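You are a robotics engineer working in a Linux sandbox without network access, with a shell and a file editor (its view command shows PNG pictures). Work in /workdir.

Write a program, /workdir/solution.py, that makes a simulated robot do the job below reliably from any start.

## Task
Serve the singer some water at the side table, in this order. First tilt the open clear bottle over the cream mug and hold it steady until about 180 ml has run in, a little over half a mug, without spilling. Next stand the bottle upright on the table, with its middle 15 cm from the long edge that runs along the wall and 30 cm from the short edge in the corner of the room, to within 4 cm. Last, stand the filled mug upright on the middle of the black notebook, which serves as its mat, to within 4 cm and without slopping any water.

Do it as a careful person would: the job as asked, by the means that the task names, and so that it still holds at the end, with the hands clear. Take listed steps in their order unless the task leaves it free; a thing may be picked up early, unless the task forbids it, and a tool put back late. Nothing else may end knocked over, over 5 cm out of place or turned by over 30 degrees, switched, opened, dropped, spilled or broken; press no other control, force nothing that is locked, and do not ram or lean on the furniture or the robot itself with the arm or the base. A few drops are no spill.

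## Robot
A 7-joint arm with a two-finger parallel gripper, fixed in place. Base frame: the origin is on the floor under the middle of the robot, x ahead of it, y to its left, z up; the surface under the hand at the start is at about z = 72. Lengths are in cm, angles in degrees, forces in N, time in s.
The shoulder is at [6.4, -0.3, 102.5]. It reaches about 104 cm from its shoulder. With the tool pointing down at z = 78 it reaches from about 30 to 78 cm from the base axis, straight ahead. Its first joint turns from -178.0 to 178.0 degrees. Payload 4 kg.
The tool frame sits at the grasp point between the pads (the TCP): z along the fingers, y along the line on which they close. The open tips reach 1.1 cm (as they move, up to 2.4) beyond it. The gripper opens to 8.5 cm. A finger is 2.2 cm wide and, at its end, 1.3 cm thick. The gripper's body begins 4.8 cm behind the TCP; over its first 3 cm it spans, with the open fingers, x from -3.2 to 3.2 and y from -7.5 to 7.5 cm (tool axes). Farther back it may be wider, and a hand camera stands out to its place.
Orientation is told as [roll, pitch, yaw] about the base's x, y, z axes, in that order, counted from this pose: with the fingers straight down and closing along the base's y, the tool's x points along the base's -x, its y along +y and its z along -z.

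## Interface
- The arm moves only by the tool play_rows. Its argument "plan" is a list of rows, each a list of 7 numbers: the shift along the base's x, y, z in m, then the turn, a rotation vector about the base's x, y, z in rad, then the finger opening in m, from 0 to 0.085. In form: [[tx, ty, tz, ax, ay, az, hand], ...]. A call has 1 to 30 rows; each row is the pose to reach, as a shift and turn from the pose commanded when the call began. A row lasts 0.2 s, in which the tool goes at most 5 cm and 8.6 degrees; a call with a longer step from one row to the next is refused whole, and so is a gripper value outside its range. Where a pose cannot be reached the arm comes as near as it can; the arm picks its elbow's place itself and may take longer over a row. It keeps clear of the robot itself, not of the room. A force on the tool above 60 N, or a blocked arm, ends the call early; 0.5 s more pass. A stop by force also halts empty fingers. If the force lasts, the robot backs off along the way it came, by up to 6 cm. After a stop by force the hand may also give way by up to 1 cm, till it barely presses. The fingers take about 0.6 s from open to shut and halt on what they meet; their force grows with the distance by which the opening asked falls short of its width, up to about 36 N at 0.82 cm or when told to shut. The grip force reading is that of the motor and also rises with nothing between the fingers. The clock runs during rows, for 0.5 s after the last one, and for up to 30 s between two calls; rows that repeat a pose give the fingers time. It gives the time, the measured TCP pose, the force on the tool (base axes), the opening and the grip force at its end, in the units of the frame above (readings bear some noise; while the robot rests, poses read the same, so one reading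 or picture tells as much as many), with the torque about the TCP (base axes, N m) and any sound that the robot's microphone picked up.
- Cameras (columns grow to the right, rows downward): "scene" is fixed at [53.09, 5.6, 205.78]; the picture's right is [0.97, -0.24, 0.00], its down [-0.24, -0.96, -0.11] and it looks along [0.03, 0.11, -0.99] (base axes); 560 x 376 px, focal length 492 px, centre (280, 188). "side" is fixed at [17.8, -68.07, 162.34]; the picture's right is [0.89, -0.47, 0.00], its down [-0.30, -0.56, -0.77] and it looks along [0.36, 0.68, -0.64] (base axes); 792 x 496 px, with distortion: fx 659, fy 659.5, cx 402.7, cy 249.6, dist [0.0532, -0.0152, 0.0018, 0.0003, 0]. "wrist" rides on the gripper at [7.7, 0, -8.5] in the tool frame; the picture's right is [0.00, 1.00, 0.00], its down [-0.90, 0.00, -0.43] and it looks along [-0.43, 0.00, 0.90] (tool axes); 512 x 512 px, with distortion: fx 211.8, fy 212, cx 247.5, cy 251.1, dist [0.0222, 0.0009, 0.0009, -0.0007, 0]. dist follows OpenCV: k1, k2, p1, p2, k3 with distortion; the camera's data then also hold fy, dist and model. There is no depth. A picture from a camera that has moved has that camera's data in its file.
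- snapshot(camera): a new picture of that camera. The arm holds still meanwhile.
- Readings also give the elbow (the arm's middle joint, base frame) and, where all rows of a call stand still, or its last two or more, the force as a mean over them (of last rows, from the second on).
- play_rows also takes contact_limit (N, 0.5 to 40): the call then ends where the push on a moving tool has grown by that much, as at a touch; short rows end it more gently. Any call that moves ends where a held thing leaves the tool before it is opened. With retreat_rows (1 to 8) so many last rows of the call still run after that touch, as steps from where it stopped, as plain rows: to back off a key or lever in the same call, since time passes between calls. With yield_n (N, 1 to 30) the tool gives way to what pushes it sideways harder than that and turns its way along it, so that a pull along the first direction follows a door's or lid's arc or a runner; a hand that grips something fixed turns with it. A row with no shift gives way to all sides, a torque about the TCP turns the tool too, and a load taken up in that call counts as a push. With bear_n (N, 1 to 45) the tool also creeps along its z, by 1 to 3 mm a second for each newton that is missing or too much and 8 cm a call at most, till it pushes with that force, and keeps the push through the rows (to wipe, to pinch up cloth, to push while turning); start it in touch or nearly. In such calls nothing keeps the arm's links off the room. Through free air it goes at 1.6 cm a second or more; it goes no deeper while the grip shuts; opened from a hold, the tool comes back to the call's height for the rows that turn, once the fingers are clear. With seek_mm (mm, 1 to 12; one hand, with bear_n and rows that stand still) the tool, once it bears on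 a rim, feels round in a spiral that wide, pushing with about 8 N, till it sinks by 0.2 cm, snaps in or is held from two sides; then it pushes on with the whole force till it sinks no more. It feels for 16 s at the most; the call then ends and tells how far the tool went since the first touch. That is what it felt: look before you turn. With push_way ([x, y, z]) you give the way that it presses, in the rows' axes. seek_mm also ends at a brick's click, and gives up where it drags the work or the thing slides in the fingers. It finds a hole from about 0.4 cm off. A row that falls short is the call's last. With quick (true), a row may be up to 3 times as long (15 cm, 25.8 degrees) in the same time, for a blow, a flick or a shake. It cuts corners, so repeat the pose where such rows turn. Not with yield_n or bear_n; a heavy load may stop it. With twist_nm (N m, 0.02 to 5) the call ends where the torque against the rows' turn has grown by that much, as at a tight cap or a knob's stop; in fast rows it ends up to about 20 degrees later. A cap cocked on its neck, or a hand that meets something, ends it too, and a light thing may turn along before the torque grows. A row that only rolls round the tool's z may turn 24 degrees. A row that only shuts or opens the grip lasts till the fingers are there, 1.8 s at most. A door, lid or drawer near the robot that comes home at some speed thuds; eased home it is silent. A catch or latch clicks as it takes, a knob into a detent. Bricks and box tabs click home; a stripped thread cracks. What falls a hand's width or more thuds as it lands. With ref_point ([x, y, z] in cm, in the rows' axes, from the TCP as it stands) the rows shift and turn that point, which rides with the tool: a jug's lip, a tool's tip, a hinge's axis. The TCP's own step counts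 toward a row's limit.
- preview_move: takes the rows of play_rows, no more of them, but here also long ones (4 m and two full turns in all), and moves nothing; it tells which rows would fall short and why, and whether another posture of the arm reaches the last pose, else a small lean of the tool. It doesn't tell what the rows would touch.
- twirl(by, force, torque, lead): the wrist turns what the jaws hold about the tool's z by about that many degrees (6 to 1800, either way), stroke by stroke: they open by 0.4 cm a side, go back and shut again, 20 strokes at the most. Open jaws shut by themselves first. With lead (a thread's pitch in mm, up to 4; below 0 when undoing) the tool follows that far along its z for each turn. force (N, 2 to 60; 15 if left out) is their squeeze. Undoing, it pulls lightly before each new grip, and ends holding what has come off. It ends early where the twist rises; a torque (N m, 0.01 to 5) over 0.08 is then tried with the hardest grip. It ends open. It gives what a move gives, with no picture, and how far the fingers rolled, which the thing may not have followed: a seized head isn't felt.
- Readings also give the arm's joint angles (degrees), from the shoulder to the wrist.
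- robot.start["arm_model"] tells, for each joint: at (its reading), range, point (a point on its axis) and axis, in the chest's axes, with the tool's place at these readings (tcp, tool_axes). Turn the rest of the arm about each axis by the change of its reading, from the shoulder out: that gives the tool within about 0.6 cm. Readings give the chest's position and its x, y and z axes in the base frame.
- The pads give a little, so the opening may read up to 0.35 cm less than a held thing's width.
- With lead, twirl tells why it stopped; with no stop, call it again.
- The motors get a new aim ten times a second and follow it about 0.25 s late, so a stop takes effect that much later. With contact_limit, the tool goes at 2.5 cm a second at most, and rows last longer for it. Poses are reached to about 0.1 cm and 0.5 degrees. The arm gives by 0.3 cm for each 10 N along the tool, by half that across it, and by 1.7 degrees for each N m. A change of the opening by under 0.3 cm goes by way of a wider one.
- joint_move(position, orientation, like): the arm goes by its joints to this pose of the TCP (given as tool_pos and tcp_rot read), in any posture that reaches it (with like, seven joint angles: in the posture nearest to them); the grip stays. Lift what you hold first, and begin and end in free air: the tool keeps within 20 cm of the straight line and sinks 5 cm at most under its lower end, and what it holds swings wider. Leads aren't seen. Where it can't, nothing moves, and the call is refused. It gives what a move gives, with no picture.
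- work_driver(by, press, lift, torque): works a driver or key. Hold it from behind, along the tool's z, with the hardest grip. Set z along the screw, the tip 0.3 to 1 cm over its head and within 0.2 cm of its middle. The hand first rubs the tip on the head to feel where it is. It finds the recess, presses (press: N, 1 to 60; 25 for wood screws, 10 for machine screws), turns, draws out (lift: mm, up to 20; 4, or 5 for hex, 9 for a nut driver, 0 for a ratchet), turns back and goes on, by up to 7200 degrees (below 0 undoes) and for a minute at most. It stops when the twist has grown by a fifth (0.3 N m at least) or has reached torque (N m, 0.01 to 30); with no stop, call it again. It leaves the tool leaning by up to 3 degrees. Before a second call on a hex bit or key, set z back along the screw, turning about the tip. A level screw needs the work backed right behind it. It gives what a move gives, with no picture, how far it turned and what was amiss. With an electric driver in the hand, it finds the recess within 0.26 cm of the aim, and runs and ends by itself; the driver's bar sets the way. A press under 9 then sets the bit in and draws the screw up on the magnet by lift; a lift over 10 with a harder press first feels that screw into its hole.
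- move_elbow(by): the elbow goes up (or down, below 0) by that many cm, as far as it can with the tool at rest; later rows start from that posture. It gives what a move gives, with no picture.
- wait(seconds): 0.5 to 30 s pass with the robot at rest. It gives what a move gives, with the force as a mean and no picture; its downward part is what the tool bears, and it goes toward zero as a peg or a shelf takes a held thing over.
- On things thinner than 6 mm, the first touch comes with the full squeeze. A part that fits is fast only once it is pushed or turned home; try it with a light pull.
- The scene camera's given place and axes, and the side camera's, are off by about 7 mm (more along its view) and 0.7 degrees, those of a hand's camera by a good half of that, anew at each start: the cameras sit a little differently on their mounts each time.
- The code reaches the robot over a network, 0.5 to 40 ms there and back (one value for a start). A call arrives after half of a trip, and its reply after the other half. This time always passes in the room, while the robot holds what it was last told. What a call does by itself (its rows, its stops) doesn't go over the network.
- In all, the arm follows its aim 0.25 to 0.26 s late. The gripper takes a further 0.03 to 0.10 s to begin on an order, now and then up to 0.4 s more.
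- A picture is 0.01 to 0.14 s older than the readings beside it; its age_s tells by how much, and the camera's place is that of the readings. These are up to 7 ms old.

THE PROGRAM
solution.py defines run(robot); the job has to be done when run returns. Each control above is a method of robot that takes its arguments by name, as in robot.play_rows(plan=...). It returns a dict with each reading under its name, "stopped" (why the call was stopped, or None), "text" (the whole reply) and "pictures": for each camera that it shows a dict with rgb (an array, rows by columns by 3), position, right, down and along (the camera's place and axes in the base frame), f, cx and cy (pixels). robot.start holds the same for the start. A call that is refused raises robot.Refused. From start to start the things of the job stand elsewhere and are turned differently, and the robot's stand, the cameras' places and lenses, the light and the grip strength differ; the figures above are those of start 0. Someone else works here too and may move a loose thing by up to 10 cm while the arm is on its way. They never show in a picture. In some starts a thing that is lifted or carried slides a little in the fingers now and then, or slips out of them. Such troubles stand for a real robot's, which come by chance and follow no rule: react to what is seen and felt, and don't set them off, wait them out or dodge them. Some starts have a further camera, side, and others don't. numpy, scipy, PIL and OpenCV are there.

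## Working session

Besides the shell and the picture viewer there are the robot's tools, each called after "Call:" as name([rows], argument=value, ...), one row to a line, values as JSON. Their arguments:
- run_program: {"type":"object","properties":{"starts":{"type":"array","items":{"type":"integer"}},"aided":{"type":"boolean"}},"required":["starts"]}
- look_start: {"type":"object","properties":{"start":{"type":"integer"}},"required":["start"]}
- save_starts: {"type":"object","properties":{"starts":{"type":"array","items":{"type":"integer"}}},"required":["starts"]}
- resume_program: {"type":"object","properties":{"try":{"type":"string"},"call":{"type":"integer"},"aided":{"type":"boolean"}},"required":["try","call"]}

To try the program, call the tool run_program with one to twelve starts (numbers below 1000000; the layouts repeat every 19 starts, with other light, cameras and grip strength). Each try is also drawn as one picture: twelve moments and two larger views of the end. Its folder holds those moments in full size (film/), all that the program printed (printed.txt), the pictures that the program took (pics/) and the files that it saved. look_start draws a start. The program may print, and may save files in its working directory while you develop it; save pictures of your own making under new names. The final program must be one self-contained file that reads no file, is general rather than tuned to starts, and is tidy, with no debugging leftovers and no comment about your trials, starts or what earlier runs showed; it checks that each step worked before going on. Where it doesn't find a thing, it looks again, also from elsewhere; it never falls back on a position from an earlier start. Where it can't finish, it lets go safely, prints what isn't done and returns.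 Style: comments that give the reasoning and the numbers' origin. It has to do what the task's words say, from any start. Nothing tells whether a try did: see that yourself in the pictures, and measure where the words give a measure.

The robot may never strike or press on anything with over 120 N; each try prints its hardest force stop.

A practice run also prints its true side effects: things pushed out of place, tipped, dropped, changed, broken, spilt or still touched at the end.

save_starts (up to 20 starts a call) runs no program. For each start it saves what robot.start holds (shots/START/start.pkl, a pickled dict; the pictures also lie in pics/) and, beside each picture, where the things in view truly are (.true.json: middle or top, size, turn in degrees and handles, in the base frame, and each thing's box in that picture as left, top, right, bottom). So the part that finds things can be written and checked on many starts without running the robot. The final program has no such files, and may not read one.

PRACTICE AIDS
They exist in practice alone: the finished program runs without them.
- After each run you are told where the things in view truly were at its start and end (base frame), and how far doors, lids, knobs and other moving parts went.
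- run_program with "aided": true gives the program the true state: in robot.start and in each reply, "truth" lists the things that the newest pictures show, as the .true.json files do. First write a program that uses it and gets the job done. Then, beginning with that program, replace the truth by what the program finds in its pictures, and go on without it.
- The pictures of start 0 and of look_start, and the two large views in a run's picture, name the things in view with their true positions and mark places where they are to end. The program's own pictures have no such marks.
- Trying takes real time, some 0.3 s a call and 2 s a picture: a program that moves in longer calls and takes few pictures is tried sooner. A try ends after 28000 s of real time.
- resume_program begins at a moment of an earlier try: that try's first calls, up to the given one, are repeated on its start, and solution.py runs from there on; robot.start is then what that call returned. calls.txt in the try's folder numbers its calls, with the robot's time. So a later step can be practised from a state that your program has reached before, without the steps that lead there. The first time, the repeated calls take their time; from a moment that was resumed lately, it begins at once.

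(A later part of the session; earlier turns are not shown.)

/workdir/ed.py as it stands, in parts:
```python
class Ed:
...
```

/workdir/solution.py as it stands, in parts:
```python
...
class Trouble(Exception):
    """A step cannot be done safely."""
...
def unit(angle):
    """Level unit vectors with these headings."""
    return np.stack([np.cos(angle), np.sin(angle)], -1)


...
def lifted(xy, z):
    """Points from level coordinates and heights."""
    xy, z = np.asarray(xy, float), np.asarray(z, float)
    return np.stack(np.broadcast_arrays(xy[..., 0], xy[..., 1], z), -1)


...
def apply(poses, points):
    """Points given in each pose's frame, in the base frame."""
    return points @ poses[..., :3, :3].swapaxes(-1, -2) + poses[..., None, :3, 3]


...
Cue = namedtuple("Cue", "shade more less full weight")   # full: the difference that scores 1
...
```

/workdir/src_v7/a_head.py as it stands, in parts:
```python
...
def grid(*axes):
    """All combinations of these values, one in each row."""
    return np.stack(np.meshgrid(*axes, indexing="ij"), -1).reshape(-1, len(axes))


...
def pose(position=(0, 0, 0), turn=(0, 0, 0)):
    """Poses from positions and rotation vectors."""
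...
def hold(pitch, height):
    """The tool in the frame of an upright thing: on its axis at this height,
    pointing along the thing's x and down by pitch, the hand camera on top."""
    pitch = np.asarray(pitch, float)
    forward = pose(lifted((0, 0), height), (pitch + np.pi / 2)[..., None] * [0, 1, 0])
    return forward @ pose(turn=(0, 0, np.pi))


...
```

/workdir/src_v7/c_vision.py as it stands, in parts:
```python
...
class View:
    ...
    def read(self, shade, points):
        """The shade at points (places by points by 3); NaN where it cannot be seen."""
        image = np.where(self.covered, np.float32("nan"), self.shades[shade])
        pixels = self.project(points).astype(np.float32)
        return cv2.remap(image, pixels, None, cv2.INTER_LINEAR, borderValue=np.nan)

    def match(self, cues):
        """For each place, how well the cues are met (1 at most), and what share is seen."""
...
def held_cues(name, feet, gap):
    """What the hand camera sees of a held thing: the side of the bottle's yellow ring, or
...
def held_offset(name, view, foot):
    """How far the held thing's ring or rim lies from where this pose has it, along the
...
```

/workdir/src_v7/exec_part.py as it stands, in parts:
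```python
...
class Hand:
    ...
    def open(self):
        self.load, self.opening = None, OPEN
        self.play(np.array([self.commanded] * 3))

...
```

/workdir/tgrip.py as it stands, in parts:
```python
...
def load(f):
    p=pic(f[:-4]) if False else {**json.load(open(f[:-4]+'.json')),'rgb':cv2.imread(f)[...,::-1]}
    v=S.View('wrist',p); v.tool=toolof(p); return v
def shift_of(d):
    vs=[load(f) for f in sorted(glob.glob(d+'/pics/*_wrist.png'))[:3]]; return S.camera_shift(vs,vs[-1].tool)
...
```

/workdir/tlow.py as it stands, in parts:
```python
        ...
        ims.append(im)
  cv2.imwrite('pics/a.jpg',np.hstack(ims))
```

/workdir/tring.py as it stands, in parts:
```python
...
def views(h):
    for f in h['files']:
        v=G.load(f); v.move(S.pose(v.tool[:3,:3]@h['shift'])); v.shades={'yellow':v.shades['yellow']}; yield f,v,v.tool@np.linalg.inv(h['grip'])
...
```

```bash
cd /workdir && cat > mkring.py <<'E'
# cache of wrist views with the bottle held (runs 013..), grouped by hold
import glob,pickle,numpy as np,cv2,solution as S,tgrip as G
def small(f): 
    g=cv2.resize(cv2.imread(f,0),(64,64),interpolation=cv2.INTER_AREA).astype(float); return np.log(g+5)
T=[];Y=[]
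for d in sorted(glob.glob('runs/014_start*')):
    log=pickle.load(open(d+'/log.pkl','rb')); w=[r['grip_width'] for n,k,r in log if n=='snapshot' and k['camera']=='wrist']
    for f,x in zip(sorted(glob.glob(d+'/pics/*_wrist.png'))[1:],w): T.append(small(f)[32:].ravel()); Y.append(5.2<x<6.7)
T=np.c_[np.array(T),np.ones(len(T))]; Y=np.array(Y); W=np.linalg.solve(T.T@T+30*np.eye(T.shape[1]),T.T@Y); print('train err',((T@W>.5)!=Y).sum(),len(Y))
out=[]
for d in sorted(glob.glob('runs/01[3-9]_start*')):
    sh=G.shift_of(d); hold=None
    for f in sorted(glob.glob(d+'/pics/*_wrist.png')):
        if np.r_[small(f)[32:].ravel(),1]@W<.5: hold=None; continue
        if hold is None:
            T=G.load(f).tool; pitch=np.arcsin(-T[2,2]); hold=dict(run=d,shift=sh,grip=S.hold(pitch,T[2,3]-72),files=[])
            if 8<T[2,3]-72<14: out.append(hold)
        hold['files'].append(f)
out=[h for h in out if len(h['files'])>1]
pickle.dump(out,open('ring.pkl','wb')); print(len(out),sum(len(h['files']) for h in out))
E
export OMP_NUM_THREADS=1; time python3 mkring.py; time python3 tring.py
```

```text
0 n 28 fwd rel sd 0.069 >.3: 0 >.5: 0 >.8: 0 abs mean 0.04 up 0.12 score [0.63 0.63 0.67]
   01341/043:-0.19 01341/045:-0.16 01341/051:-0.15 01341/049:-0.13 01341/055:-0.12 01341/057:-0.12 01341/064:0.10 01571/040:-0.08 01341/066:0.07 01571/039:-0.05 01571/033:-0.05 01571/036:-0.04 01341/037:0.03 01575/030:0.02 01341/031:0.02 01575/029:0.02 01685/034:0.01 01341/039:-0.01 01684/038:-0.01 01341/033:0.00Traceback (most recent call last):
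  File "/workdir/mkring.py", line 7, in <module>
    log=pickle.load(open(d+'/log.pkl','rb')); w=[r['grip_width'] for n,k,r in log if n=='snapshot' and k['camera']=='wrist']
                                                 ~^^^^^^^^^^^^^^
KeyError: 'grip_width'

real	0m0.934s
user	0m0.841s
sys	0m0.073s

real	0m7.076s
user	0m6.808s
sys	0m0.264s
```

```bash
cd /workdir && python3 - <<'E'
s=open('mkring.py').read()
s=s.replace("w=[r['grip_width'] for n,k,r in log if n=='snapshot' and k['camera']=='wrist']","w=[]\n    for n,k,r in log:\n        x=r.get('grip_width') or x\n        if n=='snapshot' and k['camera']=='wrist': w.append(x)")
open('mkring.py','w').write(s)
E
export OMP_NUM_THREADS=1; time python3 mkring.py && time python3 tring.py
```

```text
train err 0 959
62 1408
0 n 1300 fwd rel sd 0.253 >.3: 129 >.5: 71 >.8: 19 abs mean 0.04 up 0.02 score [0.04 0.07 0.71]
   01341/051:-2.66 01341/099:-1.86 01341/055:-1.72 01341/045:-1.69 01341/049:-1.60 01341/109:-1.54 01341/107:-1.49 01341/104:-1.48 01341/043:-1.48 01341/057:-1.44 01341/102:-1.41 01686/065:1.10 01686/067:1.07 01679/042:-0.92 01686/234:0.82 01455/136:-0.82 01455/141:-0.82 01455/138:-0.81 01455/143:-0.81 01455/131:-0.80
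real	1m4.953s
user	1m2.638s
sys	0m1.508s

real	6m20.580s
user	6m4.260s
sys	0m7.404s
```

```bash
cd /workdir && python3 - <<'E'
import cv2,numpy as np,tgrip as G,pickle,glob
H=pickle.load(open('ring.pkl','rb'))
def first(f):
    return [h for h in H if f in h['files']][0]['files'][0]
R=[]
for r,s,n in (('013',41,'051'),('014',55,'136'),('016',79,'042'),('016',86,'234')):
    f0=f'runs/{r}_start{s}/pics/{n}_wrist.png'
    for f in (first(f0),f0):
        v=G.load(f); im=cv2.imread(f)[:260,130:370]; y=v.shades['yellow'][:260,130:370]
        y=cv2.cvtColor(np.clip(128+y*300,0,255).astype(np.uint8),cv2.COLOR_GRAY2BGR); im=im.copy(); cv2.putText(im,f'{s} {f[-13:-10]}',(3,250),0,.5,(0,255,0),1)
        R.append(np.vstack([im,y]))
cv2.imwrite('pics/a.jpg',np.hstack(R))
E
grep -E "grip|held" runs/014_start55/out.txt | cut -c1-60 | sed -n 20,75p | tr '\n' ';' | cut -c1-2500
```

```text
[74 t130] grip 0.12 -0.08 0.64;[77 t134] grip 0.05 -0.08 0.62;[82 t159] grip 0.02 -0.08 0.63;[91 t186] grip -0.52 -0.06 0.71;[91 t186] held [-0.29  0.   10.45] 23.23;[96 t188] grip -0.06 0.02 0.72;[96 t188] held [-0.29  0.   10.45] 23.23;[101 t193] grip -0.10 -0.05 0.73;[101 t193] held [-0.29  0.   10.45] 23.23;[106 t198] grip -0.03 0.05 0.72;[106 t198] held [-0.29  0.   10.45] 23.23;[111 t203] grip -0.04 0.02 0.71;[111 t203] held [-0.29  0.   10.45] 23.23;[116 t208] grip -0.11 0.03 0.70;[116 t208] held [-0.29  0.   10.45] 23.23;[121 t212] grip -0.17 -0.02 0.70;[121 t212] held [-0.29  0.   10.45] 23.23;[126 t217] grip -0.10 -0.05 0.71;[126 t217] held [-0.29  0.   10.45] 23.23;[131 t222] grip -0.07 -0.07 0.69;[131 t222] held [-0.29  0.   10.45] 23.23;[136 t227] grip -0.07 -0.02 0.69;[136 t227] held [-0.29  0.   10.45] 23.23;[156 t260] grip 0.07 0.10 0.63;[162 t264] grip 0.00 0.11 0.61;[162 t264] held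 [-0.07  0.    6.48] 72.00;[166 t264] grip -0.00 0.10 0.61;[166 t264] held [-0.07  0.    6.48] 72.00;[171 t270] grip 0.03 0.12 0.70;[171 t270] held [-0.07  0.    6.48] 72.00;[173 t275] grip 0.03 -0.27 0.81;[173 t275] held [-0.07  0.    6.48] 72.00;[199 t330] grip -0.05 0.11 0.69;[205 t333] grip -0.01 0.09 0.67;[205 t333] held [0.05 0.   6.49] 72.10;[210 t336] grip -0.01 0.07 0.66;[210 t336] held [0.05 0.   6.49] 72.10;[215 t342] grip -0.06 0.05 0.69;[215 t342] held [0.05 0.   6.49] 72.10;[217 t345] grip 0.07 -0.38 0.76;[217 t345] held [-0.02  0.    6.87] 72.10;[221 t345] grip 0.04 -0.07 0.76;[221 t345] held [-0.02  0.    6.87] 72.10;[225 t345] grip 0.04 -0.07 0.76;[225 t345] held [-0.02  0.    6.87] 72.10;[230 t349] grip -0.03 0.05 0.75;[230 t349] held [-0.02  0.    6.87] 72.10;[253 t398] grip 0.10 0.06 0.71;[259 t402] grip -0.02 0.10 0.71;[259 t402] held [-0.1   0.    6.49] 71.90;[264 t404] grip -0.06 0.11 0.70;[264 t404] held [-0.1   0.    6.49] 71.90;[269 t408] grip 0.02 0.01 0.60;[269 t408] held [-0.1   0.    6.49] 71.90;
```

View /workdir/pics/a.jpg

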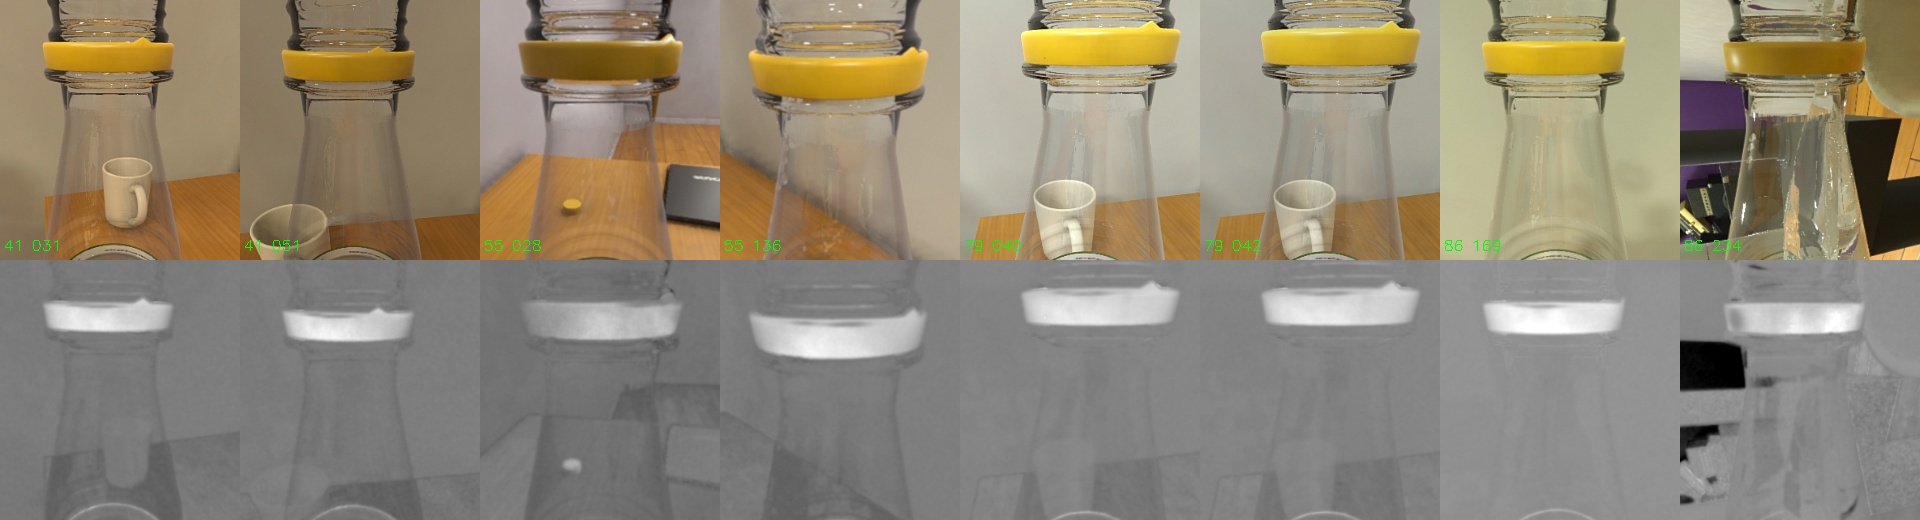

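```bash
cd /workdir && export OMP_NUM_THREADS=1; cat > tland.py <<'E'
from tring import *
def get(f):
    h=[h for h in H if f in h['files']][0]; return next(views({**h,'files':[f]}))[1:]
if __name__=='__main__':
  for r,s,n in (('016',79,'040'),('016',79,'042'),('016',86,'067'),('016',86,'234'),('013',41,'031')):
    v,foot=get(f'runs/{r}_start{s}/pics/{n}_wrist.png'); print(s,n,S.held_offset('bottle',v,foot))
    for gap in (.15,.05):
        fw=np.arange(-1,1.6,.2); t=S.grid(fw,np.linspace(-.4,.4,17),np.linspace(-.6,.6,49)); sc=v.match(S.held_cues('bottle',foot@S.pose(t),gap))[0].reshape(len(fw),-1)
        print('  gap',gap,sc.max(1),t[sc.argmax()])
E
python3 tland.py
```

```text
79 040 (array([-1.5 ,  0.14, -1.81]), np.float32(0.0773513))
  gap 0.15 [0.08 0.06 0.07 0.06 0.05 0.05 0.04 0.05 0.06 0.06 0.05 0.04 0.04] [-1.    0.2  -0.57]
  gap 0.05 [0.06 0.04 0.05 0.03 0.03 0.03 0.02 0.03 0.03 0.03 0.02 0.02 0.02] [-1.    0.1  -0.55]
79 042 (array([-2.42,  0.04, -2.2 ]), np.float32(0.041399375))
  gap 0.15 [0.08 0.05 0.06 0.06 0.06 0.05 0.05 0.05 0.06 0.07 0.06 0.06 0.05] [-1.    0.2  -0.57]
  gap 0.05 [0.06 0.04 0.04 0.03 0.03 0.03 0.03 0.02 0.03 0.03 0.03 0.02 0.02] [-1.    0.1  -0.55]
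86 067 (array([ 1.18, -0.24,  0.05]), np.float32(0.5540166))
  gap 0.15 [0.47 0.49 0.5  0.51 0.59 0.65 0.71 0.72 0.72 0.69 0.72 0.75 0.77] [ 1.4  -0.25  0.  ]
  gap 0.05 [0.28 0.31 0.34 0.41 0.43 0.53 0.57 0.55 0.53 0.53 0.54 0.55 0.53] [0.2  0.   0.07]
86 234 (array([ 0.89, -0.13,  0.05]), np.float32(0.65640545))
  gap 0.15 [0.63 0.64 0.64 0.68 0.73 0.74 0.73 0.71 0.77 0.81 0.84 0.85 0.84] [ 1.2  -0.15  0.03]
  gap 0.05 [0.4  0.39 0.42 0.46 0.52 0.64 0.65 0.6  0.62 0.66 0.65 0.63 0.59] [ 0.8  -0.15  0.05]
41 031 (array([-0.21, -0.04, -1.46]), np.float32(0.06373491))
  gap 0.15 [0.08 0.08 0.1  0.11 0.11 0.1  0.1  0.09 0.07 0.07 0.07 0.06 0.06] [-0.4   0.15 -0.5 ]
  gap 0.05 [0.06 0.06 0.07 0.07 0.06 0.06 0.05 0.05 0.04 0.04 0.04 0.03 0.03] [-0.6   0.2  -0.47]
```

```bash
cd /workdir && export OMP_NUM_THREADS=1; cat > mkring2.py <<'E'
# cropped yellow shades + independent ring width; keeps first picture, dark rings, slides and a sample of the rest
from tring import *; import cv2
def width(y):
    c=y[:130,130:370]; bg=np.median(c); m=(c-bg>.09).astype(np.uint8); m=cv2.morphologyEx(m,cv2.MORPH_OPEN,np.ones((7,7),np.uint8))
    n,l,st,_=cv2.connectedComponentsWithStats(m)
    if n<2: return np.nan,np.nan,0
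    k=1+st[1:,4].argmax(); rows=(l==k).sum(1); return np.percentile(rows[rows>.6*rows.max()],60),np.average(np.arange(130),weights=rows),np.percentile(c[l==k],25)-bg
out=[]; rng=np.random.default_rng(0)
for h in H:
    items=[]
    for i,(f,v,foot) in enumerate(views(h)):
        if i==0 and S.held_offset('bottle',v,foot)[1]<.4: break
        w,row,con=width(v.shades['yellow']); v.shades={'yellow':v.shades['yellow'][:330].astype(np.float16)}; v.covered=None
        items.append(dict(name=f[5:8]+f[14:16]+'/'+f[-13:-10],v=v,foot=foot,w=w,row=row,con=con))
    if items:
        order=np.argsort([it['con'] for it in items]); keep={0,len(items)-1,*order[:3],*rng.choice(len(items),2)}|{i for i,it in enumerate(items) if it['name'] in('01686/065','01686/067','01686/234','01686/058')}
        out.append([items[i] for i in sorted(keep)])
pickle.dump(out,open('ring2.pkl','wb')); print(len(out),sum(map(len,out)))
E
time python3 mkring2.py; ls -la ring2.pkl
cat > tring2.py <<'E'
import sys,pickle,numpy as np,solution as S,copy
from solution import Cue,apply,lifted,unit
np.set_printoptions(precision=2,suppress=True,linewidth=200)
D=pickle.load(open('ring2.pkl','rb'))
def test(label,cues=None,fn=None):
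    if cues: S.held_cues=cues
    fn=fn or S.held_offset; R=[];N=[]
    for items in D:
        for i,it in enumerate(items):
            v=copy.copy(it['v']); v.shades={'yellow':v.shades['yellow'].astype(np.float32)}; v.covered=np.zeros(v.shades['yellow'].shape,np.uint8)
            o,s=fn('bottle',v,it['foot'])
            if i==0: o0=o; a=it; d=(apply(it['foot'],np.array([[o[0],0,19.76]]))[0]-v.position)@v.axes[2]
            exp=d*(a['w']/it['w']-1)/(it['foot'][:3,0]@v.axes[2]); still=abs(it['row']-a['row'])<14
            R.append([*o,s,o[0]-o0[0]-exp,still,i==0]); N.append(it['name'])
    R=np.array(R); st=R[:,5]>0; e=R[st,4]; f=R[:,6]>0
    print(label,'err sd %.3f'%e.std(),'>.3:',(abs(e)>.3).sum(),'>.5:',(abs(e)>.5).sum(),'of',st.sum(),'first fwd %.2f+-%.2f up %.2f'%(R[f,0].mean(),R[f,0].std(),R[f,2].mean()),'score',np.percentile(R[:,3],[0,1,50]),' '.join(f'{N[i]}:{R[i,4]:.2f}' for i in np.argsort(-np.nan_to_num(abs(R[:,4]))*st)[:6]),flush=True)
    return N,R
def make(full=.2,ws=.4,fs=None,sides=(100,110),r=1.45,low=19.55,high=19.97):
    def cues(name,feet,gap):
        def arc(radius,height,degrees): return apply(feet,lifted(radius*unit(np.radians(degrees)),height))
        near=np.arange(120,241,10); sd=np.r_[sides,-np.array(sides)]; m=(low+high)/2; w=(1-ws)/2
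        return [Cue('yellow',arc(r,low+gap,near),arc(r,low-gap,near),full,w),Cue('yellow',arc(r,high-gap,near),arc(r,high+gap,near),full,w),Cue('yellow',arc(r-gap,m,sd),arc(r+gap,m,sd),fs or full,ws)]
    return cues
if __name__=='__main__':
    for a in sys.argv[1:]: test(a,eval(f'make({a})'))
E
(python3 tring2.py "" "full=.1" & python3 tring2.py "fs=.1" "full=.12,ws=.55,fs=.08"; wait)
```

```text
60 359
-rw-r--r-- 1 agent agent 121591299 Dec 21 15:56 ring2.pkl
 err sd 0.493 >.3: 78 >.5: 51 of 299 first fwd 0.06+-0.13 up 0.07 score [0.52 0.54 0.7 ] 01461/163:-3.38 01459/063:-3.32 01678/071:-3.24 01573/127:-2.98 01459/070:-2.94 01573/130:-1.23
fs=.1 err sd 0.493 >.3: 73 >.5: 50 of 299 first fwd 0.05+-0.13 up 0.07 score [0.62 0.64 0.81] 01461/163:-3.35 01459/063:-3.34 01678/071:-3.29 01573/127:-3.00 01459/070:-2.98 01573/130:-1.25
full=.1 err sd 0.493 >.3: 78 >.5: 52 of 299 first fwd 0.04+-0.13 up 0.07 score [0.76 0.78 0.91] 01461/163:-3.35 01459/063:-3.30 01678/071:-3.25 01573/127:-2.95 01459/070:-2.94 01573/130:-1.22
full=.12,ws=.55,fs=.08 err sd 0.497 >.3: 79 >.5: 52 of 299 first fwd 0.03+-0.13 up 0.07 score [0.76 0.77 0.91] 01461/163:-3.36 01459/063:-3.31 01678/071:-3.26 01573/127:-2.96 01459/070:-2.95 01573/130:-1.24
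real	1m7.153s
user	0m57.385s
sys	0m9.518s
```

```bash
cd /workdir && export OMP_NUM_THREADS=1; cat > fixw.py <<'E'
# better reference: steepest edges of the row profile through the ring's middle
import pickle,numpy as np,cv2,solution as S
D=pickle.load(open('ring2.pkl','rb'))
for items in D:
    for it in items:
        y=it['v'].shades['yellow'].astype(np.float32); col=y[:150,215:285].mean(1); col=np.convolve(col,np.ones(21)/21,'same'); r=int(col.argmax())
        p=y[max(0,r-8):r+3].mean(0); g=np.convolve(p,[1,1,1,0,-1,-1,-1],'same'); a=140+g[140:215].argmax(); b=285+g[285:360].argmin()
        it['w'],it['row']=float(b-a),r
pickle.dump(D,open('ring2.pkl','wb'))
E
python3 fixw.py; (python3 tring2.py "" "full=.1" & python3 tring2.py "fs=.1" "full=.12,ws=.55,fs=.08"; wait)
```

```text
 err sd 0.457 >.3: 25 >.5: 19 of 302 first fwd 0.06+-0.13 up 0.07 score [0.52 0.54 0.7 ] 01570/107:-3.65 01570/106:-3.58 01570/108:-3.57 01348/108:-2.66 01454/062:-2.08 01575/030:-1.76
fs=.1 err sd 0.461 >.3: 24 >.5: 20 of 302 first fwd 0.05+-0.13 up 0.07 score [0.62 0.64 0.81] 01570/107:-3.65 01570/108:-3.58 01570/106:-3.58 01348/108:-2.73 01454/062:-2.12 01575/030:-1.77
full=.1 err sd 0.465 >.3: 23 >.5: 18 of 302 first fwd 0.04+-0.13 up 0.07 score [0.76 0.78 0.91] 01570/107:-3.60 01570/108:-3.54 01570/106:-3.53 01348/108:-2.73 01454/062:-2.17 01454/079:-2.15
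full=.12,ws=.55,fs=.08 err sd 0.470 >.3: 23 >.5: 17 of 302 first fwd 0.03+-0.13 up 0.07 score [0.76 0.77 0.91] 01570/107:-3.60 01570/106:-3.54 01570/108:-3.53 01348/108:-2.73 01454/079:-2.20 01454/062:-2.19
```

```bash
cd /workdir && export OMP_NUM_THREADS=1; python3 - <<'E'
s=open('tring2.py').read()
s=s.replace("still=abs(it['row']-a['row'])<14","still=abs(it['row']-a['row'])<14 and (abs(exp)<.2 or abs(o[0]-o0[0])<abs(exp)-.5); exp=0")
open('tring2.py','w').write(s)
E
(python3 tring2.py "" "full=.1" "full=.1,ws=.5,sides=(95,105,115)" & python3 tring2.py "fs=.1" "full=.12,ws=.55,fs=.08" "full=.1,ws=.5"; wait)
```

```text
fs=.1 err sd 0.219 >.3: 13 >.5: 12 of 263 first fwd 0.05+-0.13 up 0.07 score [0.62 0.64 0.81] 01570/107:-1.36 01570/108:-1.36 01570/106:-1.36 01686/067:1.04 01680/091:0.89 01686/234:0.82
 err sd 0.214 >.3: 12 >.5: 11 of 263 first fwd 0.06+-0.13 up 0.07 score [0.52 0.54 0.7 ] 01570/107:-1.37 01570/106:-1.37 01570/108:-1.36 01686/067:1.07 01686/234:0.82 01454/079:0.74
full=.12,ws=.55,fs=.08 err sd 0.208 >.3: 8 >.5: 8 of 262 first fwd 0.03+-0.13 up 0.07 score [0.76 0.77 0.91] 01570/106:-1.33 01570/107:-1.33 01570/108:-1.33 01680/089:1.30 01680/091:1.18 01686/234:0.85
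full=.1 err sd 0.210 >.3: 9 >.5: 9 of 263 first fwd 0.04+-0.13 up 0.07 score [0.76 0.78 0.91] 01570/108:-1.33 01570/107:-1.33 01570/106:-1.32 01686/067:1.15 01680/089:1.05 01680/091:0.98
full=.1,ws=.5 err sd 0.219 >.3: 9 >.5: 9 of 263 first fwd 0.02+-0.13 up 0.07 score [0.74 0.76 0.9 ] 01680/089:1.35 01570/107:-1.34 01570/106:-1.33 01570/108:-1.32 01686/067:1.20 01680/091:1.10
full=.1,ws=.5,sides=(95,105,115) err sd 0.226 >.3: 9 >.5: 9 of 263 first fwd -0.00+-0.13 up 0.07 score [0.73 0.75 0.89] 01570/107:-1.42 01570/106:-1.42 01570/108:-1.42 01680/089:1.28 01686/067:1.18 01680/091:1.12
```

```bash
cd /workdir && export OMP_NUM_THREADS=1; cat > showring.py <<'E'
import sys,cv2,numpy as np,tgrip as G
R=[]
for a in sys.argv[1:]:
    f=f'runs/{a[:3]}_start{a[3:5]}/pics/{a[6:]}_wrist.png'; v=G.load(f); im=cv2.imread(f)[:160,130:370]; y=v.shades['yellow'][:160,130:370]
    y=cv2.cvtColor(np.clip(128+y*300,0,255).astype(np.uint8),cv2.COLOR_GRAY2BGR); im=im.copy(); cv2.putText(im,a,(3,150),0,.5,(0,255,0),1); R.append(np.vstack([im,y]))
cv2.imwrite('pics/a.jpg',np.hstack(R))
E
python3 - <<'E'
import pickle,solution
D=pickle.load(open('ring2.pkl','rb'))
for it in D:
    if it[0]['name'][:5] in('01570','01680','01454'): print([(i['name'],i['w'],i['row']) for i in it])
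E
python3 showring.py 01570/030 01570/107 01680/032 01680/089 01680/091 01454/030 01454/079 2>&1 | tail -1
```

```text
[('01454/028', 139.0, 63), ('01454/056', 137.0, 64), ('01454/058', 137.0, 64), ('01454/062', 104.0, 55), ('01454/079', 104.0, 55), ('01454/115', 140.0, 63), ('01454/130', 139.0, 62)]
[('01570/025', 158.0, 66), ('01570/033', 158.0, 66), ('01570/102', 163.0, 139), ('01570/106', 114.0, 71), ('01570/107', 113.0, 71), ('01570/108', 114.0, 71)]
[('01570/139', 157.0, 71), ('01570/152', 158.0, 71), ('01570/155', 157.0, 71), ('01570/159', 158.0, 71), ('01570/160', 158.0, 71)]
[('01680/031', 144.0, 62), ('01680/052', 145.0, 62), ('01680/055', 146.0, 62), ('01680/089', 141.0, 62), ('01680/091', 143.0, 62), ('01680/102', 129.0, 62), ('01680/139', 145.0, 62)]
FileNotFoundError: [Errno 2] No such file or directory: 'runs/016_start80/pics/032_wrist.json'
```

```bash
cd /workdir && python3 showring.py 01570/025 01570/107 01680/031 01680/089 01680/091 01680/102 01454/028 01454/079
```

```text
(no output)
```

View /workdir/pics/a.jpg

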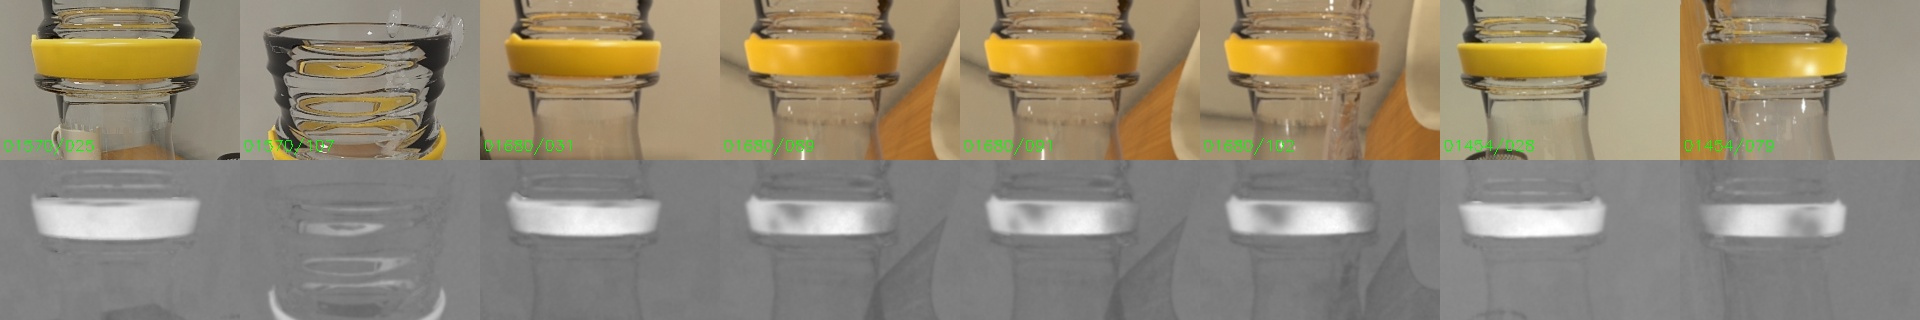

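```bash
cd /workdir && export OMP_NUM_THREADS=1; python3 - <<'E'
import pickle,numpy as np,solution as S,tgrip as G
D=pickle.load(open('ring2.pkl','rb'))
for items in D:
    for it in items:
        a=it['name']; v=G.load(f'runs/{a[:3]}_start{a[3:5]}/pics/{a[6:]}_wrist.png')
        it['v'].shades={k:v.shades[k][:300,:400].astype(np.float16) for k in('yellow','pale')}
pickle.dump(D,open('ring2.pkl','wb'))
s=open('tring2.py').read()
s=s.replace("v.shades={'yellow':v.shades['yellow'].astype(np.float32)}","v.shades={k:x.astype(np.float32) for k,x in v.shades.items()}")
s=s.replace("and (abs(exp)<.2 or abs(o[0]-o0[0])<abs(exp)-.5); exp=0","and abs(o[2]-o0[2])<.6 and a['name'][:5] not in('01455',); exp=0")
s=s.replace("def make(full=.2,","def make(wp=0,fp=.5,full=.2,").replace("fs or full,ws)]","fs or full,ws-wp),Cue('pale',arc(r+gap,m,sd),arc(r-gap,m,sd),fp,wp)]")
open('tring2.py','w').write(s)
E
(python3 tring2.py "" "wp=.2" "wp=.25,ws=.5,full=.12,fp=.3" & python3 tring2.py "wp=.4" "wp=.25,ws=.5" "wp=.3,ws=.5,full=.12,fp=.5"; wait)
```

```text
 err sd 0.173 >.3: 21 >.5: 9 of 294 first fwd 0.06+-0.13 up 0.07 score [0.52 0.54 0.7 ] 01686/065:1.10 01686/067:1.07 01686/234:0.82 01454/079:0.74 01682/058:0.71 01682/060:0.70
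wp=.4 err sd 0.060 >.3: 1 >.5: 1 of 294 first fwd -0.03+-0.12 up 0.07 score [0.62 0.64 0.82] 01686/234:0.67 01575/121:-0.24 01460/108:-0.21 01575/109:-0.19 01684/151:-0.19 01460/115:-0.18
wp=.2 err sd 0.107 >.3: 8 >.5: 3 of 294 first fwd 0.00+-0.13 up 0.07 score [0.59 0.6  0.75] 01686/067:0.86 01686/234:0.73 01680/102:0.54 01453/117:0.45 01453/124:0.40 01462/206:0.37
wp=.25,ws=.5 err sd 0.096 >.3: 7 >.5: 2 of 294 first fwd -0.01+-0.12 up 0.07 score [0.58 0.6  0.74] 01686/234:0.71 01680/102:0.65 01453/117:0.46 01453/124:0.41 01462/196:0.37 01462/206:0.37
wp=.25,ws=.5,full=.12,fp=.3 err sd 0.133 >.3: 8 >.5: 5 of 294 first fwd 0.01+-0.13 up 0.07 score [0.76 0.76 0.89] 01686/067:1.11 01686/065:1.08 01680/102:0.80 01686/234:0.74 01453/124:0.51 01453/117:0.44
wp=.3,ws=.5,full=.12,fp=.5 err sd 0.089 >.3: 6 >.5: 2 of 294 first fwd -0.02+-0.12 up 0.07 score [0.73 0.75 0.87] 01686/234:0.72 01680/102:0.54 01462/206:0.37 01453/124:0.37 01462/196:0.36 01453/117:0.32
```

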